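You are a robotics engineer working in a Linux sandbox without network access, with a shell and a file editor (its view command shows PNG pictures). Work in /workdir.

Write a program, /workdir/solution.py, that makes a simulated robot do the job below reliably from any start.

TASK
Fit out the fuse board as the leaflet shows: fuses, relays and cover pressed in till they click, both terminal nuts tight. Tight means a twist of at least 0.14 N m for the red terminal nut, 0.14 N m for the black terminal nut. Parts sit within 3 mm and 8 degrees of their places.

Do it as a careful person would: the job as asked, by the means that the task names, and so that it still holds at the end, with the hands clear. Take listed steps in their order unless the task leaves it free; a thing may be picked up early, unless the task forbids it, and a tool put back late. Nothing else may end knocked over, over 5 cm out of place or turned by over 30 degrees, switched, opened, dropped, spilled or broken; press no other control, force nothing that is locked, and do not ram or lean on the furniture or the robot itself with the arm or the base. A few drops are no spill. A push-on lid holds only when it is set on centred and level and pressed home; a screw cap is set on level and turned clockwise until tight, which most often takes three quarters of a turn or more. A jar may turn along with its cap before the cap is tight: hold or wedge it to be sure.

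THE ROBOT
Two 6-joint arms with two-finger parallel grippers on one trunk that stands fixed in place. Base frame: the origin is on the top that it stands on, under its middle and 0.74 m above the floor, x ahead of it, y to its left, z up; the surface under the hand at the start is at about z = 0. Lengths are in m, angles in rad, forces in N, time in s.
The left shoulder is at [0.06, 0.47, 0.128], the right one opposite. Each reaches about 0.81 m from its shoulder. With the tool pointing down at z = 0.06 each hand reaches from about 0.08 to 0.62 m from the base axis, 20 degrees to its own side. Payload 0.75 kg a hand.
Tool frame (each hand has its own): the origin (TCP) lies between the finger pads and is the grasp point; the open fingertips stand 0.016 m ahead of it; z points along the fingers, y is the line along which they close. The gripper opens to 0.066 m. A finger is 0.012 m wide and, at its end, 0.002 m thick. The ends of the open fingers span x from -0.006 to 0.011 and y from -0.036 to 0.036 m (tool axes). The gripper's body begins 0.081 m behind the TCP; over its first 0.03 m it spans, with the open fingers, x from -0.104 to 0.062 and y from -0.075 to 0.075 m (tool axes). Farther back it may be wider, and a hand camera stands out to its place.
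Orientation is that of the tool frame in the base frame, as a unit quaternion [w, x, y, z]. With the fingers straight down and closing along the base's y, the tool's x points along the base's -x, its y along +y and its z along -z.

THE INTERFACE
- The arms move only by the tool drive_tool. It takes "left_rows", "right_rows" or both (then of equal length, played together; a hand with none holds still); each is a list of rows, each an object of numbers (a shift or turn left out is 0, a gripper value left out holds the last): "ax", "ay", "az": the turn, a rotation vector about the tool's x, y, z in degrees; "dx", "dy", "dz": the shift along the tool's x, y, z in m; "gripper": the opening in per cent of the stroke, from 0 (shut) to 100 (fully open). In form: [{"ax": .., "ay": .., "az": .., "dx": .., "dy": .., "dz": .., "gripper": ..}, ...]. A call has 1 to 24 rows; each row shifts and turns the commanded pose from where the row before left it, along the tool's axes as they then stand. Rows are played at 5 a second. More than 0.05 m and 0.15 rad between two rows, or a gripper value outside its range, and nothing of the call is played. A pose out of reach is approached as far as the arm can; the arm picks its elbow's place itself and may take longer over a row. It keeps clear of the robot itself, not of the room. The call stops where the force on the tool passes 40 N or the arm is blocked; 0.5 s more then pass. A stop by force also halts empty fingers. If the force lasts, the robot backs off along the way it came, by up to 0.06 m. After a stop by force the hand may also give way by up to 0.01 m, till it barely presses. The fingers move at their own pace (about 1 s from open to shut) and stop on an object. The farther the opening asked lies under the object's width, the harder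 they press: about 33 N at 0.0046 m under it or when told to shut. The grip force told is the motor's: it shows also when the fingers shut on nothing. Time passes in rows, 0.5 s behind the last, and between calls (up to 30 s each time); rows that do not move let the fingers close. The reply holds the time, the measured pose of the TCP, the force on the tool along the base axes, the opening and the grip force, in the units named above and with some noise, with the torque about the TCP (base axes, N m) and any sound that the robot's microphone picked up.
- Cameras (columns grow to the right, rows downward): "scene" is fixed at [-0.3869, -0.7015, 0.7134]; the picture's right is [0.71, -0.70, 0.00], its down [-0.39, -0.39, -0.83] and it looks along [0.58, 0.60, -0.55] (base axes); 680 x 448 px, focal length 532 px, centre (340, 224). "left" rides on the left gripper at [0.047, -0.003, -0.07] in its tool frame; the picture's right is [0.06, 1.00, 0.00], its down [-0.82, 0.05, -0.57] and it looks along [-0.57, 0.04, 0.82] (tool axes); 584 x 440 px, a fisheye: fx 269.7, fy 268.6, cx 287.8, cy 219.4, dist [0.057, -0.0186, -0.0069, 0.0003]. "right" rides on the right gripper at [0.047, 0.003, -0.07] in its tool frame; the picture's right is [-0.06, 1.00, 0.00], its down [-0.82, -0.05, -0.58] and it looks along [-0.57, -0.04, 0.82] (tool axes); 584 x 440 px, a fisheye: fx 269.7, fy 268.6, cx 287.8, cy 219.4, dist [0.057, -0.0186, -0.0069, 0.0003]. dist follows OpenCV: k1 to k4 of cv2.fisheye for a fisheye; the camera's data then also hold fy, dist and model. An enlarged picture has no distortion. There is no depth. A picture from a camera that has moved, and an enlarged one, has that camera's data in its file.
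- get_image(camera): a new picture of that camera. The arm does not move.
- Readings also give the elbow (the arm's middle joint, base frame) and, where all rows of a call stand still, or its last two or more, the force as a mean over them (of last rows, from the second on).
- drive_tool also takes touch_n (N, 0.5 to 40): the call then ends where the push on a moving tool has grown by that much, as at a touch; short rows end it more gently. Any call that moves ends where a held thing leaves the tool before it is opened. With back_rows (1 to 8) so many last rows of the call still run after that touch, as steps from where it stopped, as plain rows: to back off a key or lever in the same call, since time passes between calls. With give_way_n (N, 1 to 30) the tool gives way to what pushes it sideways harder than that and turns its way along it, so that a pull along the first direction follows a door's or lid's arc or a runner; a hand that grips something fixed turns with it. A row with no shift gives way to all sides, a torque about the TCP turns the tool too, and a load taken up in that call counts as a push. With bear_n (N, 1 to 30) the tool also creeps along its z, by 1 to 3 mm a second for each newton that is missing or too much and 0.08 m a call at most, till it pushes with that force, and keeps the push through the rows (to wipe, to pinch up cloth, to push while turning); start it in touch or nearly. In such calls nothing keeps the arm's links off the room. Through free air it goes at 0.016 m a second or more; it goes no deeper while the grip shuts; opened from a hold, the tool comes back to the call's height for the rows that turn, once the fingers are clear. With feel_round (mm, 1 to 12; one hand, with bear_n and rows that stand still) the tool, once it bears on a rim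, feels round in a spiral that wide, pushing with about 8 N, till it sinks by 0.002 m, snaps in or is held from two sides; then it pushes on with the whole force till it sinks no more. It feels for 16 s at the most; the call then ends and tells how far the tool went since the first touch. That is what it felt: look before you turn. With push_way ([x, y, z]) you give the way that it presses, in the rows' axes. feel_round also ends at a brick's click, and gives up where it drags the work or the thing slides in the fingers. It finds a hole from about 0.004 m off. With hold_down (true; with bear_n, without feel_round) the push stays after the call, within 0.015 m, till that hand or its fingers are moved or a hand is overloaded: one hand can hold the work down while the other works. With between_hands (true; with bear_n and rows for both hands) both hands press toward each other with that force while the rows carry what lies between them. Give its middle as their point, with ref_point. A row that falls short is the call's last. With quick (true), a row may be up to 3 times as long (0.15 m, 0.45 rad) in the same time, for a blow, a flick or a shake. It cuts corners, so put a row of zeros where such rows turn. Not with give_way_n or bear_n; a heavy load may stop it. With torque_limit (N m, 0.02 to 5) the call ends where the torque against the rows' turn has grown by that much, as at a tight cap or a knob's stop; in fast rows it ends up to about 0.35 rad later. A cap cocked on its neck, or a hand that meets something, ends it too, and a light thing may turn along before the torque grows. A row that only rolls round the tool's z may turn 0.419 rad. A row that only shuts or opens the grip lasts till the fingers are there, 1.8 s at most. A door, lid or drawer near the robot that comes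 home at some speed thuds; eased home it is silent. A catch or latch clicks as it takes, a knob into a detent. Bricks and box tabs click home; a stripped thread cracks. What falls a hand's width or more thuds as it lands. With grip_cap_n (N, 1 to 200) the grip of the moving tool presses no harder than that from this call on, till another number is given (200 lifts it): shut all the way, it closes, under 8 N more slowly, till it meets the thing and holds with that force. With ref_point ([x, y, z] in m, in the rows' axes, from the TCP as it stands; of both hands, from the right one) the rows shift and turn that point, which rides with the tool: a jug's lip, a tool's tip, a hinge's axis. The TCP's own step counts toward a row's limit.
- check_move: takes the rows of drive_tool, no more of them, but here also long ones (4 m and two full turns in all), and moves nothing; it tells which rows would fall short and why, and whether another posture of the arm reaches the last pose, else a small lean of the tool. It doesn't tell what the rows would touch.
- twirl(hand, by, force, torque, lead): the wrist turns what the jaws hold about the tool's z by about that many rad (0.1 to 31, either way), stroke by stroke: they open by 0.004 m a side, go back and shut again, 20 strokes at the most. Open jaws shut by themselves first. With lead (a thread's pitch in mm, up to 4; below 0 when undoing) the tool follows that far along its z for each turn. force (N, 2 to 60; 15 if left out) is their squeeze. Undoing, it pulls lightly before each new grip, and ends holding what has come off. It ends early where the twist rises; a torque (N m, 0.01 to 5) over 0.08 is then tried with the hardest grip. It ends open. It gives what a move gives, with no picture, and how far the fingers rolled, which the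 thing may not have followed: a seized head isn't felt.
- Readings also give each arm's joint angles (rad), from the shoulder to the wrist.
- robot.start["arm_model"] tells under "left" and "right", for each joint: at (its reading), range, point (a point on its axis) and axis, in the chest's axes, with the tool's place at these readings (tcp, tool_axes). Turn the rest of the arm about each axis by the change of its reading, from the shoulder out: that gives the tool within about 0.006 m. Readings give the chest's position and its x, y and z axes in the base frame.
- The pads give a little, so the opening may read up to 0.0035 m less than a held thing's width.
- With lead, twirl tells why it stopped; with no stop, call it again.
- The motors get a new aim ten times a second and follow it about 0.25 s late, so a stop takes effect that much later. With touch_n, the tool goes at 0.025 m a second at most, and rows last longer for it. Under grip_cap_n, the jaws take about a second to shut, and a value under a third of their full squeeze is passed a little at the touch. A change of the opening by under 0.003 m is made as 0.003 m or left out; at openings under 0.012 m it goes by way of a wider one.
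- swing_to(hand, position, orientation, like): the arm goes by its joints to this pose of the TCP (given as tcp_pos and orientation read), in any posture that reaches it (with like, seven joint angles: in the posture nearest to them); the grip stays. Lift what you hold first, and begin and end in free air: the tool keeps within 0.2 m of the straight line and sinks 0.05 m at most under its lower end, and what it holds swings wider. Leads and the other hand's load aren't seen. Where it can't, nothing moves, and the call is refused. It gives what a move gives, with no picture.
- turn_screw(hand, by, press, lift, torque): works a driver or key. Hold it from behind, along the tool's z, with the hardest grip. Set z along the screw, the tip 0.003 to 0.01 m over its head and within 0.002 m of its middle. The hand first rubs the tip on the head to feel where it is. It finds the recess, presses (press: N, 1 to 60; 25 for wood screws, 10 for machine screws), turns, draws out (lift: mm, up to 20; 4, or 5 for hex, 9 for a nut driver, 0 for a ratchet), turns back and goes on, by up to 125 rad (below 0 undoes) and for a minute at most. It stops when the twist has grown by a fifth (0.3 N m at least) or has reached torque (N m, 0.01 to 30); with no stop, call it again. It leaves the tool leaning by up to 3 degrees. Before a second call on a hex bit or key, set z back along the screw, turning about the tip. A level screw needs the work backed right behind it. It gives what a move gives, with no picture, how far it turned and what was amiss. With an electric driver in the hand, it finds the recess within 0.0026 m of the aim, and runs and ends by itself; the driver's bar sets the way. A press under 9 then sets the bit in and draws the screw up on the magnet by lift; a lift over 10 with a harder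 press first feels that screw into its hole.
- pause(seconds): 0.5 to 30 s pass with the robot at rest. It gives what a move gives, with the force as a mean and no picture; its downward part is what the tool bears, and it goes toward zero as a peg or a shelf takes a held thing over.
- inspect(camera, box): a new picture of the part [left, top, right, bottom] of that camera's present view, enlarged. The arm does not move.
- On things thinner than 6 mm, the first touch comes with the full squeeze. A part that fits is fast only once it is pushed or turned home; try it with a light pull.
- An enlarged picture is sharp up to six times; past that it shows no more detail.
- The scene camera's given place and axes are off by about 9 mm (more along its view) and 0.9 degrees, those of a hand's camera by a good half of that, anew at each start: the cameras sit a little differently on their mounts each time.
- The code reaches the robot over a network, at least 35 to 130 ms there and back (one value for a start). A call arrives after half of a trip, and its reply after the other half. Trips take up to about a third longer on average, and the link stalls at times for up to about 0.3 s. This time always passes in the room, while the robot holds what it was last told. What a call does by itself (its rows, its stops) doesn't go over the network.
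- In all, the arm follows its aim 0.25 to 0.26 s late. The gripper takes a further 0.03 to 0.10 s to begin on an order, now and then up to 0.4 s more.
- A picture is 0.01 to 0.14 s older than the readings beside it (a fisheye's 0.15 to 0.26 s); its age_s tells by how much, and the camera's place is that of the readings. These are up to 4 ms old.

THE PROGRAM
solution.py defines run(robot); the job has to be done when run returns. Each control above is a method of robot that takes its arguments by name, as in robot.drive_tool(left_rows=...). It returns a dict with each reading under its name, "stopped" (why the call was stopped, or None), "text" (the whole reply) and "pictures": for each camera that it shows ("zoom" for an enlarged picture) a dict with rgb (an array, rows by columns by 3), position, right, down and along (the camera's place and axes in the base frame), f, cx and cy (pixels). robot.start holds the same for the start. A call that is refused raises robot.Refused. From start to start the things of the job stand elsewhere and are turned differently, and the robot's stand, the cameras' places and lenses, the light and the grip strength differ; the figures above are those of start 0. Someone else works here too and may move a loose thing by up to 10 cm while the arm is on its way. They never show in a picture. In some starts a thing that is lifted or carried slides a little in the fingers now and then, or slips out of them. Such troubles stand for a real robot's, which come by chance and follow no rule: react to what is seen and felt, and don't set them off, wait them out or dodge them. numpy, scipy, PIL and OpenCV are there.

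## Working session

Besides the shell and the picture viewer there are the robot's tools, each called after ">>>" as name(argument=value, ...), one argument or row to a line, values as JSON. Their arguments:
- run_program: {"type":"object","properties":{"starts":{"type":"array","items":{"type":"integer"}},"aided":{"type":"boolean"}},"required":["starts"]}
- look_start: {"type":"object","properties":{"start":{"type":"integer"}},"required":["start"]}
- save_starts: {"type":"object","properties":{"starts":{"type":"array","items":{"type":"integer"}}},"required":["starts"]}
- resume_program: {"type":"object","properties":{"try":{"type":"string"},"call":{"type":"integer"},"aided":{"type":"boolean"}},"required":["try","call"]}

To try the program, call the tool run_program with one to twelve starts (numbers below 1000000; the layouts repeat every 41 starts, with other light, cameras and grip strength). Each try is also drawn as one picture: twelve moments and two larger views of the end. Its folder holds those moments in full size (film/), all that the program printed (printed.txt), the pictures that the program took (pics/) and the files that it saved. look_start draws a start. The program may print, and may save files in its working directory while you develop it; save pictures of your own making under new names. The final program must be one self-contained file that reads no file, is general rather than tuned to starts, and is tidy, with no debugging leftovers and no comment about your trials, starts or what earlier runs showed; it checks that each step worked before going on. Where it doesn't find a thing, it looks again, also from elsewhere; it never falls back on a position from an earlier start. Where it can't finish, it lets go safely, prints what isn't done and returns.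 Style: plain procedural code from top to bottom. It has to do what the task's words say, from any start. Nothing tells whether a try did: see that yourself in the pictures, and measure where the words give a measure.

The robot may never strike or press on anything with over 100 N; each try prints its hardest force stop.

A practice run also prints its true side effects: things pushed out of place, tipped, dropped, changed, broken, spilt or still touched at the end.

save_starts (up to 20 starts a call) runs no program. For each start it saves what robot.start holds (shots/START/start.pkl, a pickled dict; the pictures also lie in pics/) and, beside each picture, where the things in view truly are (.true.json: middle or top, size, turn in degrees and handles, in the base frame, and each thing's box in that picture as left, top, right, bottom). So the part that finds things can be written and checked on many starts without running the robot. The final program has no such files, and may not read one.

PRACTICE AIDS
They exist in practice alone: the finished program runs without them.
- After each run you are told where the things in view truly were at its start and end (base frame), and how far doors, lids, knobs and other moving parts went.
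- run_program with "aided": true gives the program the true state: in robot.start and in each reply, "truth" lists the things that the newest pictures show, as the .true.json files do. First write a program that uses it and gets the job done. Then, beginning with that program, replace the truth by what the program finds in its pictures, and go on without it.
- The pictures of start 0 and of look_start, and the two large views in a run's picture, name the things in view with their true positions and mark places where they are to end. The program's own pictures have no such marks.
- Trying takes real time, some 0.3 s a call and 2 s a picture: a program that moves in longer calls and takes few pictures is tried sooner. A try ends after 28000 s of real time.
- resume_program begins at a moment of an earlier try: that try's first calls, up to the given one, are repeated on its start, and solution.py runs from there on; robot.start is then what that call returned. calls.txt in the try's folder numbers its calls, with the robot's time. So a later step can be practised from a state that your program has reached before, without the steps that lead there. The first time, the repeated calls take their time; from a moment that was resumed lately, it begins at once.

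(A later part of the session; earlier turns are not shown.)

View /workdir/view/a.png

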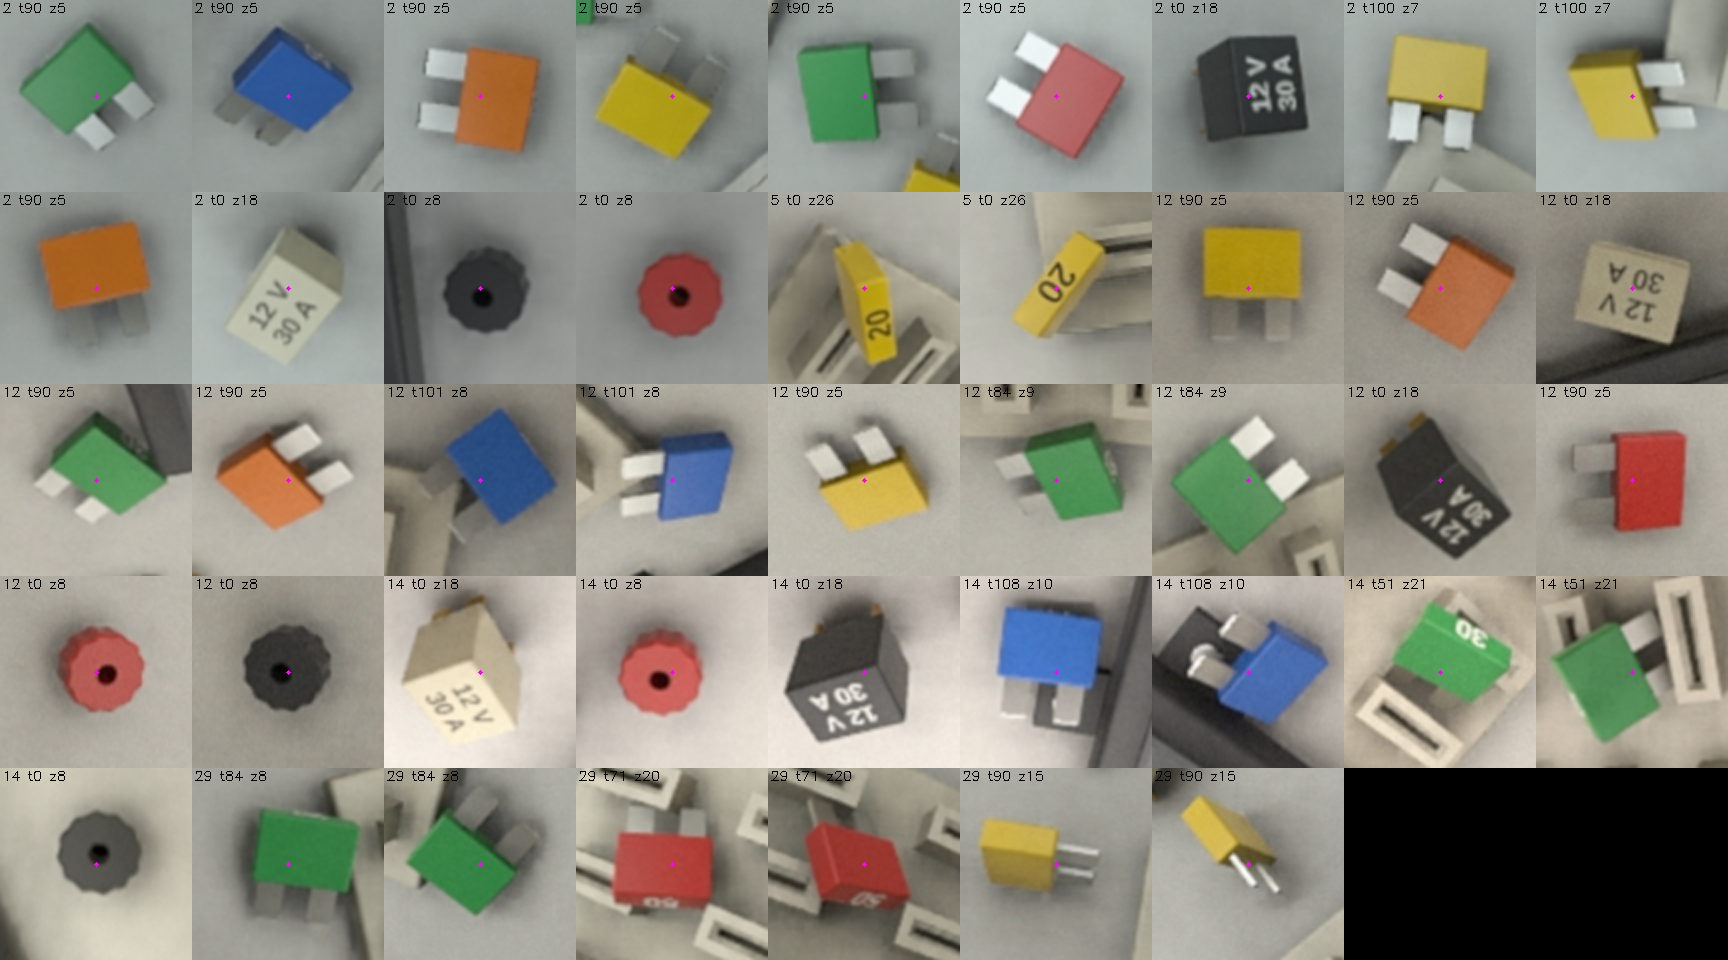

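```bash
cd /workdir && wc -l src/*.py dev/*.py && cat src/p1_arms.py
```

```text
   258 src/p1_arms.py
   230 src/p2_edges.py
    29 src/p3_things.py
   122 src/p4_space.py
   156 src/p5_survey.py
    35 dev/aerr.py
   119 dev/bcal.py
    46 dev/bcal2.py
    22 dev/bcal3.py
    46 dev/bcal4.py
    20 dev/bcal5.py
     7 dev/build.py
    23 dev/cam.py
     9 dev/ed.py
    19 dev/fr.py
    25 dev/kin.py
    17 dev/leaf.py
    55 dev/lib0.py
    15 dev/mont.py
    27 dev/off.py
    11 dev/rec.py
    11 dev/sheet.py
   795 dev/sol.py
    16 dev/t1.py
    11 dev/t2.py
    47 dev/t3.py
    15 dev/t4.py
     6 dev/t5.py
    11 dev/t6.py
     9 dev/t_kin.py
     7 dev/truth.py
    27 dev/x1.py
    15 dev/x2.py
    33 dev/x3.py
  2294 total
"""Fits out the fuse board: fuses, relays, terminal nuts and cover, in the leaflet's order.

The arms' readings are calibrated against the board, which is fixed. Each part is found with the
hand cameras, gripped so that it can be turned upright, measured in the fingers and put in.
Poses are 4 x 4 matrices in the base frame; lengths are in metres unless a name says otherwise.
"""
from types import SimpleNamespace as Record

import cv2
import numpy as np
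from scipy.spatial.transform import Rotation

MM = 0.001
DEG = np.pi / 180
X, Y, Z = 0, 1, 2


class Setback(Exception):
    """A step did not work; it can be tried again after a new look."""


# ---------------------------------------------------------------- poses

def spin(axis, angle):
    angle = np.asarray(angle, float)
    pose = np.tile(np.eye(4), angle.shape + (1, 1))
    i, j = (axis + 1) % 3, (axis + 2) % 3
    pose[..., i, i] = pose[..., j, j] = np.cos(angle)
    pose[..., j, i], pose[..., i, j] = np.sin(angle), -np.sin(angle)
    return pose


def shift(x=0.0, y=0.0, z=0.0):
    pose = np.tile(np.eye(4), np.broadcast(x, y, z).shape + (1, 1))
    pose[..., 0, 3], pose[..., 1, 3], pose[..., 2, 3] = x, y, z
    return pose


def on_table(x, y, yaw):
    return shift(x, y) @ spin(Z, yaw)


def from_twist(twist):
    """The pose of a rotation vector followed by a translation."""
    twist = np.asarray(twist, float)
    pose = shift(twist[..., 3], twist[..., 4], twist[..., 5])
    pose[..., :3, :3] = Rotation.from_rotvec(twist[..., :3]).as_matrix()
    return pose


def to_twist(pose):
    return np.concatenate([Rotation.from_matrix(pose[..., :3, :3]).as_rotvec(), pose[..., :3, 3]], -1)


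def inverse(pose):
    return np.linalg.inv(pose)


def carry(pose, points):
    return points @ np.swapaxes(pose[..., :3, :3], -1, -2) + pose[..., None, :3, 3]


def length(vectors):
    return np.linalg.norm(vectors, axis=-1)


def unit(vectors):
    return vectors / np.maximum(length(vectors), 1e-12)[..., None]


def apart(first, second):
    """Distance and angle between two poses."""
    twist = to_twist(inverse(first) @ second)
    return length(twist[..., 3:]), length(twist[..., :3])


def grid(*axes):
    return [values.ravel() for values in np.meshgrid(*axes, indexing="ij")]


# ---------------------------------------------------------------- kinematics

UPPER_ARM, ELBOW_SET, FOREARM, HAND = 0.30594, 0.1974, 0.3, 0.2
JOINT_LOW = np.array([-2.6, -1.6, 0.14, -2.9, 0.3, -2.95])
JOINT_HIGH = np.array([2.6, 1.12, 2.9, 2.9, 2.12, 2.95])
STIFFNESS = np.array([70.0, 290.0, 230.0, 65.0, 105.0, 30.0])
FRICTION = np.array([2.2, 8.5, 6.3, 2.0, 1.8, 1.0]) * 1e-3
STROKE = 0.066

# An arm's errors: joint offsets, sag under gravity, the camera's mount and the arm's foot.
OFFSETS, SAG, MOUNT, FOOT = slice(0, 6), slice(6, 10), slice(10, 16), slice(16, 22)
ERROR_SPREAD = np.r_[[0.035] * 6, 0.002, 0.003, 0.01, 0.01, [0.008] * 3, 0.004, 0.004, 0.006,
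                     [0.003] * 3, 0.003, 0.003, 0.001]
NO_ERRORS = np.zeros(22)


def droop(joints, errors):
    """How far each joint truly is from its reading."""
    _, shoulder, elbow, roll, pitch, _ = np.moveaxis(joints, -1, 0)
    slope = shoulder + elbow
    hand = np.cos(pitch) * np.sin(slope) + np.sin(pitch) * np.cos(roll) * np.cos(slope)
    on_elbow = 3.2 * np.sin(slope) + 0.5 * hand
    loads = [6.0 * np.sin(shoulder + ELBOW_SET) + on_elbow - 4.0, on_elbow - 3.0,
             -0.5 * np.sin(slope) * np.sin(pitch) * np.sin(roll),
             0.5 * (np.cos(slope) * np.sin(pitch) + np.sin(slope) * np.cos(pitch) * np.cos(roll))]
    result = np.zeros_like(joints) + errors[OFFSETS]
    result[..., 1:5] += np.stack(loads, -1) * errors[SAG]
    return result


def link_poses(arm, joints, errors=None):
    """Upper arm, forearm and tool at these joint readings."""
    errors = arm.errors if errors is None else errors
    angles = np.moveaxis(joints + droop(joints, errors), -1, 0)
    upper = arm.shoulder @ from_twist(errors[FOOT]) @ spin(Z, angles[0]) @ spin(Y, angles[1] + ELBOW_SET)
    fore = upper @ shift(z=UPPER_ARM) @ spin(Y, angles[2] - ELBOW_SET)
    tool = fore @ shift(z=FOREARM) @ spin(Z, angles[3]) @ spin(Y, angles[4]) @ spin(Z, angles[5]) @ shift(z=HAND)
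    return upper, fore, tool


def tool_pose(arm, joints=None, errors=None):
    return link_poses(arm, arm.joints if joints is None else joints, errors)[2]


def solve_joints(arm, tool, errors=None):
    """The joint readings that bring the tool to a pose; NaN where it is out of reach."""
    errors = arm.errors if errors is None else errors
    wrist = inverse(arm.shoulder @ from_twist(errors[FOOT])) @ tool @ shift(z=-HAND)
    x, y, z = np.moveaxis(wrist[..., :3, 3], -1, 0)
    span, lean, waist = length(wrist[..., :3, 3]), np.arctan2(np.hypot(x, y), z), np.arctan2(y, x)
    with np.errstate(invalid="ignore"):
        upper = lean - np.arccos((UPPER_ARM ** 2 + span ** 2 - FOREARM ** 2) / (2 * UPPER_ARM * span))
        fore = lean + np.arccos((FOREARM ** 2 + span ** 2 - UPPER_ARM ** 2) / (2 * FOREARM * span))
    rest = spin(Y, -fore) @ spin(Z, -waist) @ wrist
    angles = np.stack([waist, upper - ELBOW_SET, fore - upper + ELBOW_SET,
                       np.arctan2(rest[..., 1, 2], rest[..., 0, 2]), np.arccos(np.clip(rest[..., 2, 2], -1, 1)),
                       np.arctan2(rest[..., 2, 1], -rest[..., 2, 0])], -1)
    return angles - droop(angles - errors[OFFSETS], errors)


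def joint_room(joints):
    """The distance from the nearest joint limit; negative where there is no solution."""
    return np.nan_to_num(np.minimum(joints - JOINT_LOW, JOINT_HIGH - joints).min(-1), nan=-1.0)


def push_lead(arm, joints, force):
    """How far the soft joints must be led for the tool to push with this force."""
    moved = tool_pose(arm, joints + 1e-5 * np.eye(6))[:, :3, 3] - tool_pose(arm, joints)[:3, 3]
    return moved @ force / 1e-5 / STIFFNESS


# ---------------------------------------------------------------- motion

def camera_frame(picture):
    pose = shift(*picture["position"])
    axes = np.array([picture["right"], picture["down"], picture["along"]]).T
    pose[:3, :3] = Rotation.from_matrix(axes).as_matrix()
    return pose


def take_readings(arm, reply):
    w, x, y, z = reply[arm.name + "_orientation"]
    tool = shift(*reply[arm.name + "_tcp_pos"])
    tool[:3, :3] = Rotation.from_quat([x, y, z, w]).as_matrix()
    arm.joints = solve_joints(arm, tool, NO_ERRORS)
    arm.width = reply[arm.name + "_grip_width"]
    arm.force = np.array(reply[arm.name + "_wrist_force"])
    arm.stopped, arm.heard = reply["stopped"], reply["text"]


def make_arm(robot, name, side):
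    arm = Record(robot=robot, name=name, side=side, shoulder=shift(0.06, 0.47 * side, 0.128),
                 errors=NO_ERRORS.copy(), trail=np.zeros(6), held=None, in_hand=None)
    take_readings(arm, robot.start)
    arm.aim = arm.joints
    arm.mount = inverse(tool_pose(arm)) @ camera_frame(robot.start["pictures"][name])
    return arm


def rows_through(arm, aims, pace):
    """Rows that take the commanded pose from the arm's aim through these joint values."""
    rows = []
    for start, end in zip([arm.aim, *aims], aims):
        count = 1
        while True:
            poses = tool_pose(arm, np.linspace(start, end, count + 1), NO_ERRORS)
            steps = to_twist(inverse(poses[:-1]) @ poses[1:])
            excess = max(length(steps[:, 3:]).max() / (0.047 * pace), length(steps[:, :3]).max() / 0.145,
                         np.abs(end - start).max() / count / 0.16)
            if excess <= 1:
                break
            count = max(count + 1, int(count * excess))
        for step in steps:
            rows.append(dict(zip(("ax", "ay", "az", "dx", "dy", "dz"), map(float, np.r_[step[:3] / DEG, step[3:]]))))
    return rows


def drive(arm, aims, opening=None, pace=1.0, **options):
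    """Command a list of joint values. Tells whether the arm got through without a stop."""
    rows = rows_through(arm, aims, pace)
    if opening is not None:
        rows[0]["gripper"] = float(np.clip(100 * opening / STROKE, 0, 100))
    for first in range(0, len(rows), 24):
        take_readings(arm, arm.robot.drive_tool(**{arm.name + "_rows": rows[first:first + 24]}, **options))
        if arm.stopped:
            arm.aim = arm.joints
            return False
    arm.aim = aims[-1]
    return True


def led_aims(arm, path):
    """The commands that take the joints along a path against their friction."""
    pull, aims = np.zeros(6), []
    for joints, step in zip(path, np.diff([arm.joints, *path], axis=0)):
        pull = np.clip(pull + step / 0.0015, -1, 1)
        aims.append(joints + arm.trail + pull * FRICTION)
    return aims


def follow(arm, path, opening=None, pace=1.0):
    """Run along joint readings and come to rest at the last, with the friction's lead taken off."""
    aims = led_aims(arm, path)
    last_step = aims[-1] - (aims[-2] if len(aims) > 1 else arm.aim)
    if np.abs(last_step).max() > 0.06:
        aims.insert(-1, aims[-1] - last_step * 0.03 / np.abs(last_step).max())
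    if not drive(arm, aims + [aims[-1], path[-1] + arm.trail], opening, pace):
        raise Setback(f"the {arm.name} arm was stopped: {arm.stopped}")
    arm.trail = np.clip(arm.trail + 0.7 * (path[-1] - arm.joints), -0.025, 0.025)


def straight(arm, goal, start=None, step=0.012):
    """Joint readings along the straight way of the tool to a pose."""
    start = tool_pose(arm) if start is None else start
    twist = to_twist(inverse(start) @ goal)
    count = int(max(length(twist[3:]) / step, length(twist[:3]) / 0.1)) + 1
    return solve_joints(arm, start @ from_twist(np.arange(1, count + 1)[:, None] / count * twist))


def glide(arm, goal, opening=None, tolerance=None):
    """Move the tool straight to a pose nearby and, if asked, correct its place to within a tolerance."""
    for _ in range(4):
        path = straight(arm, goal)
        if joint_room(path).min() < -0.07:
            raise Setback(f"the {arm.name} arm cannot reach there")
        follow(arm, path, opening)
        tool = tool_pose(arm)
        distance, angle = apart(tool, goal)
        if tolerance is None or distance < tolerance:
            return
        if angle < 0.6 * DEG:
            goal = shift(*(goal - tool)[:3, 3]) @ tool


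def set_fingers(arm, opening, squeeze=200):
    reply = arm.robot.drive_tool(**{arm.name + "_rows": [{"gripper": float(100 * opening / STROKE)}]},
                                 grip_cap_n=squeeze)
    take_readings(arm, reply)
```

```bash
cd /workdir && cat src/p2_edges.py src/p3_things.py
```

```text
# ---------------------------------------------------------------- cameras

def project(lens, points):
    """Pixels of points given in the fisheye camera's frame."""
    radius = np.maximum(np.hypot(points[..., 0], points[..., 1]), 1e-9)
    angle = np.minimum(np.arctan2(radius, points[..., 2]), 1.45)
    scale = angle * np.polyval(lens.bend, angle ** 2) / radius
    return lens.centre + lens.focal * points[..., :2] * scale[..., None]


def sight_rays(lens, pixels):
    flat = (pixels - lens.centre) / lens.focal
    angle = radius = np.maximum(length(flat), 1e-9)
    for _ in range(8):
        angle = np.minimum(radius / np.polyval(lens.bend, angle ** 2), 1.45)
    return np.concatenate([flat * (np.sin(angle) / radius)[..., None], np.cos(angle)[..., None]], -1)


def camera_pose(arm, joints, errors=None):
    errors = arm.errors if errors is None else errors
    return tool_pose(arm, joints, errors) @ arm.mount @ from_twist(errors[MOUNT])


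def pixels_of(view, points):
    return project(view.lens, carry(inverse(view.pose), points))


def point_at_height(view, pixels, height):
    rays = sight_rays(view.lens, np.asarray(pixels, float)) @ view.pose[:3, :3].T
    return view.pose[:3, 3] + rays * ((height - view.pose[2, 3]) / np.minimum(rays[..., 2:], -1e-3))


def sample(image, pixels):
    pixels = np.asarray(pixels, np.float32)
    values = cv2.remap(image, pixels.reshape(len(pixels), -1, 2), None, cv2.INTER_LINEAR)
    return values.reshape(pixels.shape[:-1] + image.shape[2:])


def blur(image, sigma):
    return cv2.GaussianBlur(image, (0, 0), sigma)


def paint_hull(mask, pixels, value, grow=0):
    hull = cv2.convexHull(np.round(pixels).astype(np.int32))
    cv2.fillConvexPoly(mask, hull, value)
    if grow:
        cv2.polylines(mask, [hull], True, value, 2 * grow)


def finger_points(width, depths, across):
    """For each finger, points on its inner and outer side at these depths behind its tip, in the tool frame."""
    depth, share, outer = grid(depths, across, [0, 1])
    x = (1 - share) * (-0.6 * MM - 0.38 * depth) + share * (9.7 * MM + 0.2 * depth)
    y = width / 2 + np.where(outer, 1.5 * MM + 0.44 * depth, 0.1 * np.maximum(depth - 0.012, 0))
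    return [np.stack([x, sign * y, 16.3 * MM - depth], -1) for sign in (-1, 1)]


def make_view(arm, picture):
    lens = Record(focal=np.array([picture["f"], picture["fy"]]), centre=np.array([picture["cx"], picture["cy"]]),
                  bend=np.r_[picture["dist"][::-1], 1.0])
    rgb = picture["rgb"].astype(np.float32)
    joints = solve_joints(arm, camera_frame(picture) @ inverse(arm.mount), NO_ERRORS)
    view = Record(arm=arm, joints=joints, width=arm.width, lens=lens, rgb=rgb,
                  grey=blur(np.log(rgb.mean(2) + 12), 0.7))
    place_view(view)
    return view


def place_view(view):
    """Work out, with the present calibration, where a view was taken and what the fingers hide."""
    view.pose = camera_pose(view.arm, view.joints)
    view.free = np.zeros(view.grey.shape, np.float32)
    cv2.circle(view.free, tuple(int(c) for c in view.lens.centre), 298, 1, -1)
    tool = tool_pose(view.arm, view.joints)
    for points, side in zip(finger_points(view.width, np.arange(0, 0.08, 0.005), [0, 0.5, 1]), (-1, 1)):
        knuckle = np.stack(grid([0.0, 0.028], side * (view.width / 2 + np.array([0.015, 0.06])), [-0.03, -0.06]), -1)
        for hull in (points, np.vstack([points[-48:], knuckle])):
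            paint_hull(view.free, pixels_of(view, carry(tool, hull)), 0, 2)


def look(arm):
    return make_view(arm, arm.robot.get_image(camera=arm.name)["pictures"][arm.name])


# ---------------------------------------------------------------- edge models
# A model lists points on edges, with the two faces that meet there and the way the picture
# changes across the edge (1 rising, -1 falling, 0 not used) as an outline and as a crease.

def edge_samples(start, end, first, second, signs, step):
    count = max(1, int(length(end - start) / step))
    return [[*(start + (end - start) * (k + 0.5) / count), *unit(end - start), *first, *second, *signs]
            for k in range(count)]


def prism_edges(corners_mm, bottom_mm, top_mm, top=(1, 0), bottom=(1, 0), sides=(1, 0), step_mm=4):
    corners = np.c_[corners_mm, np.zeros(len(corners_mm))] * MM
    following = np.roll(corners, -1, 0)
    normals = np.cross(unit(following - corners), [0, 0, 1])
    up, samples = np.array([0, 0, 1.0]), []
    low, high = up * bottom_mm * MM, up * top_mm * MM
    for start, end, normal, before in zip(corners, following, normals, np.roll(normals, 1, 0)):
        samples += edge_samples(start + high, end + high, up, normal, top, step_mm * MM)
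        samples += edge_samples(start + low, end + low, normal, -up, bottom, step_mm * MM)
        samples += edge_samples(start + low, start + high, before, normal, sides, step_mm * MM)
    samples = np.array(samples)
    return samples[samples[:, 12:].any(1)]


def box(x, y, half_x, half_y, bottom, top):
    """Lowest and highest corner of a box given in millimetres."""
    return np.array([[x - half_x, y - half_y, bottom], [x + half_x, y + half_y, top]]) * MM


def box_corners(solid):
    return np.stack(grid(*solid.T), -1)


def box_edges(solid, **signs):
    (x0, y0, z0), (x1, y1, z1) = solid / MM
    return prism_edges([(x0, y0), (x1, y0), (x1, y1), (x0, y1)], z0, z1, **signs)


def circle(x, y, radius, count=24):
    angles = np.arange(count) * 2 * np.pi / count
    return np.c_[x + radius * np.cos(angles), y + radius * np.sin(angles)]


def make_model(edges, solids=()):
    return Record(edges=np.vstack(edges), solids=np.reshape(solids, (-1, 2, 3)))


def finger_model(width):
    """The outlines of both fingers as their hand's camera sees them."""
    lines = [([-0.3, -0.2, 16.3], [-17.2, 4.7, -28.7], [-0.5, -1, 0], 2.5), ([0.7, 0, 16.3], [8.4, 0, 16.3], [0, -1, 0], 1.2),
             ([9.42, 0, 16.3], [15.85, 14.35, -15.7], [1, 1, 0], 2.0)]
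    samples = []
    for mirror in ([1, -1, 1], [1, 1, 1]):
        for start, end, outward, step in lines:
            start, end = (np.array([start, end]) * MM + [0, width / 2, 0]) * mirror
            out = unit(np.cross(end - start, [0.047, 0, -0.069] - start))
            out *= np.sign(out @ np.multiply(outward, mirror))
            toward = np.cross(out, unit(end - start))
            toward *= np.sign(toward @ ([0.047, 0, -0.069] - start))
            samples += edge_samples(start, end, unit(out + toward), unit(out - toward), (1, 0), step * MM)
    return make_model([samples])


def hidden_by(solids, points, eye):
    toward = unit(eye - points) + 1e-9
    crossings = (solids[None] - (points + toward * 1.2 * MM)[:, None, None]) / toward[:, None, None]
    return (crossings.max(2).min(2) > np.maximum(crossings.min(2).max(2), 0)).any(1)


def visible_edges(model, pose, view, free):
    """The edge points in sight: pixels, directions across them, their signs, and how they move with the pose."""
    seen = inverse(view.pose) @ pose
    eye = inverse(seen)[:3, 3]
    points, along, first, second, signs = np.split(model.edges, [3, 6, 9, 12], 1)
    facing = [(unit(eye - points) * face).sum(1) for face in (first, second)]
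    outline = (facing[0] > 0) != (facing[1] > 0)
    sign = np.where(outline, signs[:, 0], signs[:, 1] * (np.minimum(*facing) > 0.25))
    pixels = project(view.lens, carry(seen, points))
    keep = (sign != 0) & (sample(free, pixels) > 0.99) & (pixels > 4).all(1) & (pixels < np.array(free.shape[::-1]) - 5).all(1)
    keep[keep] = ~hidden_by(model.solids, points[keep], eye)
    away = np.where(outline[:, None], second + first, second - first)[keep]
    points, pixels = points[keep], pixels[keep]
    motion = np.stack([project(view.lens, carry(seen, points + 1e-6 * e)) - pixels for e in np.eye(3)], -1) / 1e-6
    across = unit(np.einsum("nij,nj->ni", motion, along[keep]))[:, ::-1] * [1, -1]
    across *= np.sign(np.einsum("ni,nij,nj->n", across, motion, away))[:, None]
    slope = np.einsum("ni,nij->nj", across, motion)
    return Record(pixels=pixels, across=across, sign=sign[keep], outline=outline[keep],
                  slopes=np.c_[np.cross(points, slope), slope])


def edge_offsets(image, edges, reach, faintest):
    """How far the picture's edge lies from each edge point, in pixels; NaN where there is none."""
    if len(edges.pixels) == 0:
        return np.zeros(0)
    steps = np.arange(-reach - 1, reach + 1.1, 0.5)
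    line = edges.pixels[:, None] + steps[:, None] * edges.across[:, None]
    along = edges.across[:, None, ::-1] * [1, -1]
    profile = sum(sample(image, line + k * along) for k in (-1.2, 0, 1.2)) / 3
    rise = profile[:, 2:] - profile[:, :-2]
    rise = length(rise) if rise.ndim == 3 else rise * edges.sign[:, None]
    peak = (rise[:, 1:-1] >= rise[:, :-2]) & (rise[:, 1:-1] > rise[:, 2:]) & (rise[:, 1:-1] > faintest)
    merit = peak * np.sqrt(np.abs(rise[:, 1:-1])) * np.exp(-(steps[2:-2] / reach) ** 2)
    rows, best = np.arange(len(rise)), merit.argmax(1)
    left, middle, right = (rise[rows, best + k] for k in range(3))
    offsets = steps[best + 2] + 0.25 * (left - right) / np.minimum(left - 2 * middle + right, -1e-9)
    return np.where(peak.any(1), offsets, np.nan)


def fit_edges(model, pose, shots, reaches, spread, faintest=0.03):
    """Fit a model to (view, image, free mask) shots. spread: how far the pose may go, as a twist."""
    start, prior = pose, np.diag(1 / np.square(spread))
    for reach in reaches:
        found = [visible_edges(model, pose, view, free) for view, _, free in shots]
        offsets = np.concatenate([edge_offsets(shot[1], edges, reach, faintest) for shot, edges in zip(shots, found)])
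        slopes = np.vstack([edges.slopes for edges in found])[np.isfinite(offsets)]
        total, offsets = len(offsets), offsets[np.isfinite(offsets)]
        gone, step = to_twist(inverse(start) @ pose), np.zeros(6)
        for _ in range(4):
            weights = 1 / (1 + ((offsets - slopes @ step) / max(0.5, reach / 4)) ** 2) / (0.3 + reach / 4) ** 2
            knowledge = slopes.T * weights @ slopes
            step = np.linalg.solve(knowledge + prior, slopes.T * weights @ offsets - prior @ gone)
        pose = pose @ from_twist(step)
    matched = int((np.abs(offsets - slopes @ step) < 0.7).sum())
    return Record(pose=pose, knowledge=knowledge, matched=matched, share=matched / max(total, 1))


def search_edges(model, guesses, shot, reach, count=3):
    """Slide each guessed pose over the picture; return the few poses whose edges then lie best."""
    view, image, free = shot
    soft = blur(image, 2.0)
    gradients = [cv2.Sobel(soft, -1, *order) / 8 * free for order in ((1, 0), (0, 1))]
    moves = np.stack(grid(*[np.arange(-reach, reach + 1, 2.0)] * 2), -1)
    results = []
    for guess in guesses:
        edges = visible_edges(model, guess, view, np.ones_like(free))
        some = slice(None, None, len(edges.pixels) // 120 + 1)
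        spots, across = edges.pixels[some] + moves[:, None], (edges.across * edges.sign[:, None])[some]
        if len(across):
            rise = sample(gradients[0], spots) * across[:, 0] + sample(gradients[1], spots) * across[:, 1]
            scores = np.clip(rise, -0.06, 0.06).mean(1)
            before, after = sight_rays(view.lens, edges.pixels.mean(0) + np.array([[0, 0], moves[scores.argmax()]]))
            turn = from_twist(np.r_[np.cross(before, after), 0, 0, 0])
            results.append((scores.max(), view.pose @ turn @ inverse(view.pose) @ guess))
    return [pose for _, pose in sorted(results, key=lambda result: -result[0])[:count]]


# ---------------------------------------------------------------- the things of the job
# The board's frame has its origin on the table under the board's middle, x toward the studs
# and y toward the back row. Sizes are in millimetres.

SLOTS = [(-106 + 33 * column, row) for row in (24, -24) for column in range(4)]
SOCKETS = [(40, -26), (40, 26)]
STUDS = [(110, -36), (110, 36)]
BOARD_BASE = box(0, 0, 139.6, 71.5, 0, 17.9)
BOARD_TABS = [box(side * 150.7, 0, 11.1, 11.9, 0, 3.9) for side in (-1, 1)]
HOUSINGS = ([box(x, y, 6.58, 17.9, 26, 38.45) for x, y in SLOTS]
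            + [box(x, y, 17.55, 14.6, 26, 41.4) for x, y in SOCKETS])
BOARD = make_model(
    [box_edges(solid, bottom=(0, 0), sides=(0, 0), step_mm=5) for solid in [BOARD_BASE, *BOARD_TABS]]
    + [box_edges(solid, top=(1, -1), sides=(0, 0), step_mm=3.2) for solid in HOUSINGS]
    + [box_edges(solid, top=(-1, crease), bottom=(0, 0), sides=(0, 0), step_mm=step) for solid, crease, step in
       [(box(-28, 0, 100, 60, 20, 24), 0, 5), (box(131.7, -18.1, 5, 2.5, 17, 17.9), -1, 2.5)]]
    + [prism_edges(circle(*stud, radius), 20, top, top=(-1, crease), bottom=(0, 0), sides=(0, 0))
       for stud, radius, top, crease in [(STUDS[0], 8.05, 29.4, -1), (STUDS[1], 13.1, 26.9, 0)]],
    [BOARD_BASE, *HOUSINGS])
BOARD_OUTLINE = make_model([box_edges(BOARD_BASE, step_mm=5)] + [box_edges(solid, step_mm=12) for solid in HOUSINGS],
                           BOARD.solids)
BOARD_SOLIDS = ([box(0, 0, 140, 72, 0, 20), box(-28, 0, 100, 60, 0, 26), box(0, 0, 162, 12, 0, 7), *HOUSINGS]
                + [box(x, y, 13, 13, 0, 29.5) for x, y in STUDS] + [box(x, y, 3, 3, 0, 43) for x, y in STUDS])

# The leaflet's frame has its origin under the sheet's middle and y pointing away from the reader.
LEAFLET_SHEET = shift(y=-0.0965) @ spin(X, 63.2 * DEG)
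LEAFLET_SOLID = box(0, 150, 215, 155, -150, 2)
```

```bash
cd /workdir && cat src/p4_space.py src/p5_survey.py
```

```text
# ---------------------------------------------------------------- room to move

def spheres(x, y, z, radius):
    return np.stack(grid(x, y, z, [radius]), -1) * MM


HAND_BODY = np.vstack([
    spheres([-13, 13], np.linspace(-65, 65, 9), [-93], 15), spheres([-84, -62, -40], [-8, 8], [-110], 24),
    spheres([-70], [0], [-140], 30), spheres([50], [-6, 6], [-84], 17), spheres([0], [0], [-135, -165, -200], 45)])
HAND_CORNERS = np.array([[-0.084, 0, -0.11], [-0.07, 0, -0.14], [0, 0.065, -0.093], [0, -0.065, -0.093]])
FOREARM_BODY = spheres([0], [0], np.linspace(0, 260, 7), 42)


def finger_spheres(width):
    tips = finger_points(width, np.array([0, 3, 6, 10, 14, 19, 24, 30]) * MM, np.linspace(0, 1, 5))
    roots = finger_points(width, np.arange(38, 80, 9) * MM, np.linspace(0, 1, 5))
    return np.vstack([np.c_[points, np.full(len(points), radius)]
                      for group, radius in ((tips, 0), (roots, 5 * MM)) for points in group])


def obstacle(pose, solid, rounding=0.0):
    middle = pose @ shift(*solid.mean(0))
    half = (solid[1] - solid[0]) / 2
    return Record(inward=inverse(middle), half=half, rounding=rounding, middle=middle[:3, 3],
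                  reach=np.abs(middle[:3, :3]) @ half + rounding + 0.04)


def obstacles_for(job, arm, ignore=None):
    other = job.arms[1] if arm is job.arms[0] else job.arms[0]
    upper, fore, tool = link_poses(other, other.joints)
    found = [obstacle(upper, box(0, 0, 0, 0, 0, 306), 0.06), obstacle(fore, box(0, 0, 0, 0, 0, 300), 0.06),
             obstacle(tool, box(-20, 0, 80, 70, -200, 0), 0.03),
             obstacle(np.eye(4), box(0, 0, 0, 0, 0, 900), 0.028), obstacle(np.eye(4), box(0, 0, 22, 22, 0, 60), 0.028),
             obstacle(arm.shoulder, box(-40, 0, 120, 90, -128, -110), 0.015),
             obstacle(arm.shoulder, box(0, 0, 25, 25, -128, 0), 0.05)]
    found += [obstacle(pose, solid) for pose, solids in job.fixtures.values() for solid in solids]
    return found + [obstacle(part.pose, solid) for part in job.parts
                    if part.pose is not None and part is not ignore and part is not arm.held
                    for solid in part.kind.solids]


def gaps(centres, radii, obstacles):
    """The least distance of each set of spheres from the table and the obstacles, up to 4 cm."""
    points, sizes = centres.reshape(-1, 3), np.broadcast_to(radii, centres.shape[:-1]).ravel()
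    gap = np.minimum(points[:, 2] - sizes, 0.04)
    x, y, z = np.ascontiguousarray(points.T)
    for thing in obstacles:
        near = np.flatnonzero(z - sizes < thing.middle[2] + thing.reach[2])
        near = near[(np.abs(x[near] - thing.middle[0]) < thing.reach[0] + sizes[near])
                    & (np.abs(y[near] - thing.middle[1]) < thing.reach[1] + sizes[near])]
        beyond = np.abs(carry(thing.inward, points[near])) - thing.half
        distance = length(np.maximum(beyond, 0)) + np.minimum(beyond.max(1), 0)
        gap[near] = np.minimum(gap[near], distance - thing.rounding - sizes[near])
    return gap.reshape(centres.shape[:-1]).min(-1)


def clearance(arm, joints, width, obstacles, load=None):
    """The room around the arm at each set of joint readings; load: points of a held part, in the tool frame."""
    result = np.full(len(joints), -1.0)
    usable = joint_room(joints) > -0.1
    if usable.any():
        _, fore, tool = link_poses(arm, joints[usable])
        hand = np.vstack([HAND_BODY, finger_spheres(width)] + ([] if load is None else [np.c_[load, 0 * load[:, 0]]]))
        centres = np.concatenate([carry(tool, hand[:, :3]), carry(fore, FOREARM_BODY[:, :3])], 1)
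        corners = carry(inverse(fore) @ tool, HAND_CORNERS)
        folded = (length(corners - np.clip(corners, [0, 0, 0], [0, 0, 0.26])) < 0.06).any(1)
        result[usable] = np.where(folded, -1.0, gaps(centres, np.r_[hand[:, 3], FOREARM_BODY[:, 3]], obstacles))
    return result


def load_of(arm):
    return None if arm.held is None else carry(arm.in_hand, arm.held.kind.skin)


def effort(start, goal):
    return (np.abs(goal - start) * [2, 2, 2, 1, 1, 0.6]).sum(-1)


def route_is_free(arm, route, obstacles):
    steps = [np.linspace(start, end, int(effort(start, end) / 0.09) + 2) for start, end in zip(route, route[1:])]
    joints = np.vstack(steps)
    room = clearance(arm, joints, arm.width, obstacles, load_of(arm))
    needed = np.minimum(room[0] + 0.03 * effort(joints[0], joints), room[-1] + 0.03 * effort(joints[-1], joints))
    return (room >= np.minimum(needed - 0.002, 0.025)).all()


def travel(job, arm, goal, opening=None):
    """Go to a set of joint readings, lifting the arm over whatever is in the way."""
    obstacles, lift = obstacles_for(job, arm), np.array([0, -1.0, 0, 0, 0, 0])
    routes = [[goal]] + [[arm.joints + lift * first, goal + lift * last, goal] for first, last in
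                         sorted(zip(*grid(*[[0.02, 0.1, 0.2, 0.35, 0.55]] * 2)), key=sum)]
    for _ in range(150):
        first, last, share = job.random.uniform([0, 0, 0.2], [0.3, 0.3, 0.8])
        middle = arm.joints + share * (goal - arm.joints) + lift * 0.4 + job.random.normal(0, 0.35, 6)
        routes.append([arm.joints + lift * first, np.clip(middle, JOINT_LOW, JOINT_HIGH), goal + lift * last, goal])
    for route in routes:
        if route_is_free(arm, [arm.joints, *route], obstacles):
            return follow(arm, route, opening)
    raise Setback(f"the {arm.name} arm finds no free way")


def park(job, arm):
    rest = np.array([-0.12 * arm.side, -0.75, 1.75, 0, 1.5, 0])
    if effort(arm.joints[:3].tolist() + [0] * 3, np.r_[rest[:3], 0, 0, 0]) > 0.3:
        travel(job, arm, rest)


def use(job, arm):
    """Get the other arm out of this one's way."""
    park(job, job.arms[1] if arm is job.arms[0] else job.arms[0])


def viewpoints(arm, target, distance, slants):
    """Joint readings from which the camera sees a point just above the fingertips, and the camera's places."""
    bearing, slant, roll = grid(np.arange(12) * 30 * DEG, np.array(slants) * DEG, np.arange(18) * 20 * DEG)
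    camera = (shift(*target) @ spin(Z, bearing) @ spin(Y, slant) @ shift(z=distance)
              @ spin(X, np.pi) @ spin(Z, roll) @ spin(X, -17 * DEG))
    joints = solve_joints(arm, camera @ inverse(arm.mount @ from_twist(arm.errors[MOUNT])))
    reachable = joint_room(joints) > 0.05
    return joints[reachable], camera[reachable, :3, 3]


# ---------------------------------------------------------------- calibration on the board

def misfits(arm, sightings, values):
    """How badly a place of the board and a set of the arm's errors explain each sighting."""
    joints, errors = np.array([s.joints for s in sightings]), values[3:]
    tools = tool_pose(arm, joints, errors)
    objects = np.where(np.array([s.of_board for s in sightings])[:, None, None], on_table(*values[:3]), tools)
    seen = tools @ arm.mount @ from_twist(errors[MOUNT]) @ np.array([s.seen for s in sightings])
    return np.einsum("nij,nj->ni", np.array([s.weight for s in sightings]), to_twist(inverse(seen) @ objects))


def calibrate(job):
    """Find the board's place and the arms' errors that best explain all sightings of the board and the fingers."""
    values = np.r_[job.board_place, job.arms[0].errors, job.arms[1].errors]
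    prior = np.r_[1, 1, 1, ERROR_SPREAD ** -2, ERROR_SPREAD ** -2]
    for tolerated in (1000, 15, 5):
        normal, pull = np.diag(prior), -prior * np.r_[0, 0, 0, values[3:]]
        for arm, own in zip(job.arms, (np.r_[0:25], np.r_[0:3, 25:47])):
            sightings = [s for s in job.sightings if s.arm is arm]
            if sightings:
                now = misfits(arm, sightings, values[own])
                slopes = np.stack([misfits(arm, sightings, values[own] + 1e-6 * e) - now for e in np.eye(25)], -1) / 1e-6
                trust = 1 / (1 + (length(now) / tolerated) ** 2)
                normal[np.ix_(own, own)] += np.einsum("n,nki,nkj->ij", trust, slopes, slopes)
                pull[own] -= np.einsum("n,nki,nk->i", trust, slopes, now)
        values = values + np.linalg.solve(normal, pull)
    job.board_place, job.board = values[:3], on_table(*values[:3])
    job.arms[0].errors, job.arms[1].errors = values[3:].reshape(2, -1)


def add_sighting(job, view, fit, of_board):
    floor = np.diag(np.r_[[0.08 * DEG] * 3, [0.3 * MM if of_board else 0.1 * MM] * 3] ** 2)
    doubt = 4 * inverse(fit.knowledge + np.eye(6)) + floor
    job.sightings.append(Record(arm=view.arm, joints=view.joints, of_board=of_board,
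                                seen=inverse(view.pose) @ fit.pose, weight=np.linalg.cholesky(inverse(doubt)).T))


def sight_fingers(job, view):
    """Calibrate the camera's mount on the open fingers."""
    model, shot, tool = finger_model(view.width), (view, view.grey, np.ones_like(view.free)), tool_pose(view.arm, view.joints)
    depth, turn = grid(np.arange(-15, 16, 3) * MM, np.array([-1.5, 0, 1.5]) * DEG)
    fits = [fit_edges(model, guess, [shot], [6, 4, 3, 2, 1.5], np.r_[[0.02] * 3, [0.005] * 3], 0.1)
            for guess in search_edges(model, tool @ shift(z=depth) @ spin(Z, turn), shot, 44)]
    best = max(fits, key=lambda fit: fit.matched)
    if best.share > 0.6:
        add_sighting(job, view, best, False)
    return best


def fit_board(job, view, wide=False):
    """Where the board is as this view has it, or None."""
    free = view.free.copy()
    for part in job.parts:
        if part.pose is not None and part.kind is not COVER:
            pose = tool_pose(view.arm, view.joints) @ view.arm.in_hand if part is view.arm.held else part.pose
            paint_hull(free, pixels_of(view, carry(pose, part.kind.skin)), 0, 2)
    shot = view, view.grey, free

    def best_fit(guesses):
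        fits = [fit_edges(BOARD, guess, [shot], [5, 4, 3, 3, 2, 2, 1.5], np.r_[[0.05] * 3, [0.02] * 3]) for guess in guesses]
        return max(fits, key=lambda fit: fit.matched * fit.share)

    if len(visible_edges(BOARD, job.board, view, free).pixels) < (330 if wide else 140):
        return None
    if wide:
        height, yaw = grid(np.arange(-2, 3) * 0.008, np.arange(-4, 5) * 2 * DEG)
        best = best_fit(search_edges(BOARD_OUTLINE, job.board @ shift(z=height) @ spin(Z, yaw), shot, 44, 4))
        best = best_fit(best.pose @ shift(x=np.array([-0.033, 0, 0.033])))
    else:
        best = best_fit([job.board, *search_edges(BOARD, [job.board], shot, 8)])
    return best if best.share > 0.62 and best.matched > 100 else None


# ---------------------------------------------------------------- maps of the table

MAP_STEP = 0.003
MAP_X, MAP_Y = np.arange(-0.1, 0.72, MAP_STEP), np.arange(-0.62, 0.68, MAP_STEP)


def table_map(views, images, height):
    """The views' images laid on a level plane and merged; rows run along x and columns along y."""
    points = np.stack(np.meshgrid(MAP_X, MAP_Y, [height], indexing="ij"), -1)[:, :, 0]
    total, weights = 0, 0
    for view, image in zip(views, images):
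        pixels = pixels_of(view, points)
        weight = sample(view.free, pixels) * unit(view.pose[:3, 3] - points)[..., 2] ** 6
        total, weights = total + weight * sample(image, pixels), weights + weight
    return (total / (weights + 0.002)).astype(np.float32)


def best_rectangle(evidence, size, yaws, region):
    """The place and turn at which a rectangle stands out most from its surroundings in a table map."""
    x, y = np.meshgrid(MAP_X, MAP_Y, indexing="ij")
    allowed = (x > region[0]) & (x < region[1]) & (y > region[2]) & (y < region[3])
    reach = np.arange(-70, 71) * MAP_STEP
    best = -np.inf, None
    for yaw in yaws:
        along = np.abs(reach[:, None] * np.cos(yaw) + reach * np.sin(yaw)) - size[0] / 2
        across = np.abs(reach * np.cos(yaw) - reach[:, None] * np.sin(yaw)) - size[1] / 2
        beyond = np.maximum(along, across)
        inside, around = beyond < 0, (beyond > 0) & (beyond < 0.02)
        kernel = (inside / inside.sum() - 0.7 * around / around.sum()).astype(np.float32)
        scores = np.where(allowed, cv2.filter2D(evidence, -1, kernel), -np.inf)
        if scores.max() > best[0]:
            best = scores.max(), np.array([x.flat[scores.argmax()], y.flat[scores.argmax()], yaw])
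    return best


# ---------------------------------------------------------------- looking around

def darkness(view):
    return np.clip((np.percentile(view.grey, 80) - view.grey) / 0.8, 0, 1)


def sight_board(job, view):
    """Let a view improve the calibration, if the board or the open fingers show in it."""
    seen = [sighting.of_board for sighting in job.sightings if sighting.arm is view.arm]
    if seen.count(False) < 3 and view.width > 0.06:
        sight_fingers(job, view)
        calibrate(job)
        place_view(view)
    if "board" not in job.fixtures:
        evidence = table_map([view], [darkness(view)], 0.02)
        _, job.board_place = best_rectangle(evidence, (0.28, 0.144), np.arange(-126, -53, 3) * DEG, (0.15, 0.5, -0.3, 0.3))
        job.board = on_table(*job.board_place)
    fit = fit_board(job, view, wide=seen.count(True) < 3)
    if fit is not None:
        add_sighting(job, view, fit, True)
        calibrate(job)
        job.fixtures["board"] = job.board, BOARD_SOLIDS
        place_view(view)
    return fit


def glance(job, arm, target, distance, slants, unlike=(), room=0.02):
    """Look at a point from the handiest free place, and from another side than the given views."""
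    joints, eyes = viewpoints(arm, target, distance, slants)
    costs = effort(arm.joints, joints) + 0.3 / (joint_room(joints) + 0.2)
    for view in unlike:
        costs += 60 * np.maximum(unit(eyes - target) @ unit(view.pose[:3, 3] - target) - 0.8, 0)
    obstacles = obstacles_for(job, arm)
    order = np.argsort(costs)
    for first in range(0, len(order), 40):
        some = order[first:first + 40]
        sight_lines = target + np.linspace(0.25, 1, 12)[:, None] * (eyes[some] - target)[:, None]
        free = (clearance(arm, joints[some], STROKE, obstacles, load_of(arm)) > room) & (gaps(sight_lines, 0, obstacles[:-1]) > -0.1)
        if free.any():
            use(job, arm)
            travel(job, arm, joints[some[free.argmax()]])
            view = look(arm)
            sight_board(job, view)
            job.views.append(view)
            return view
    return None
```

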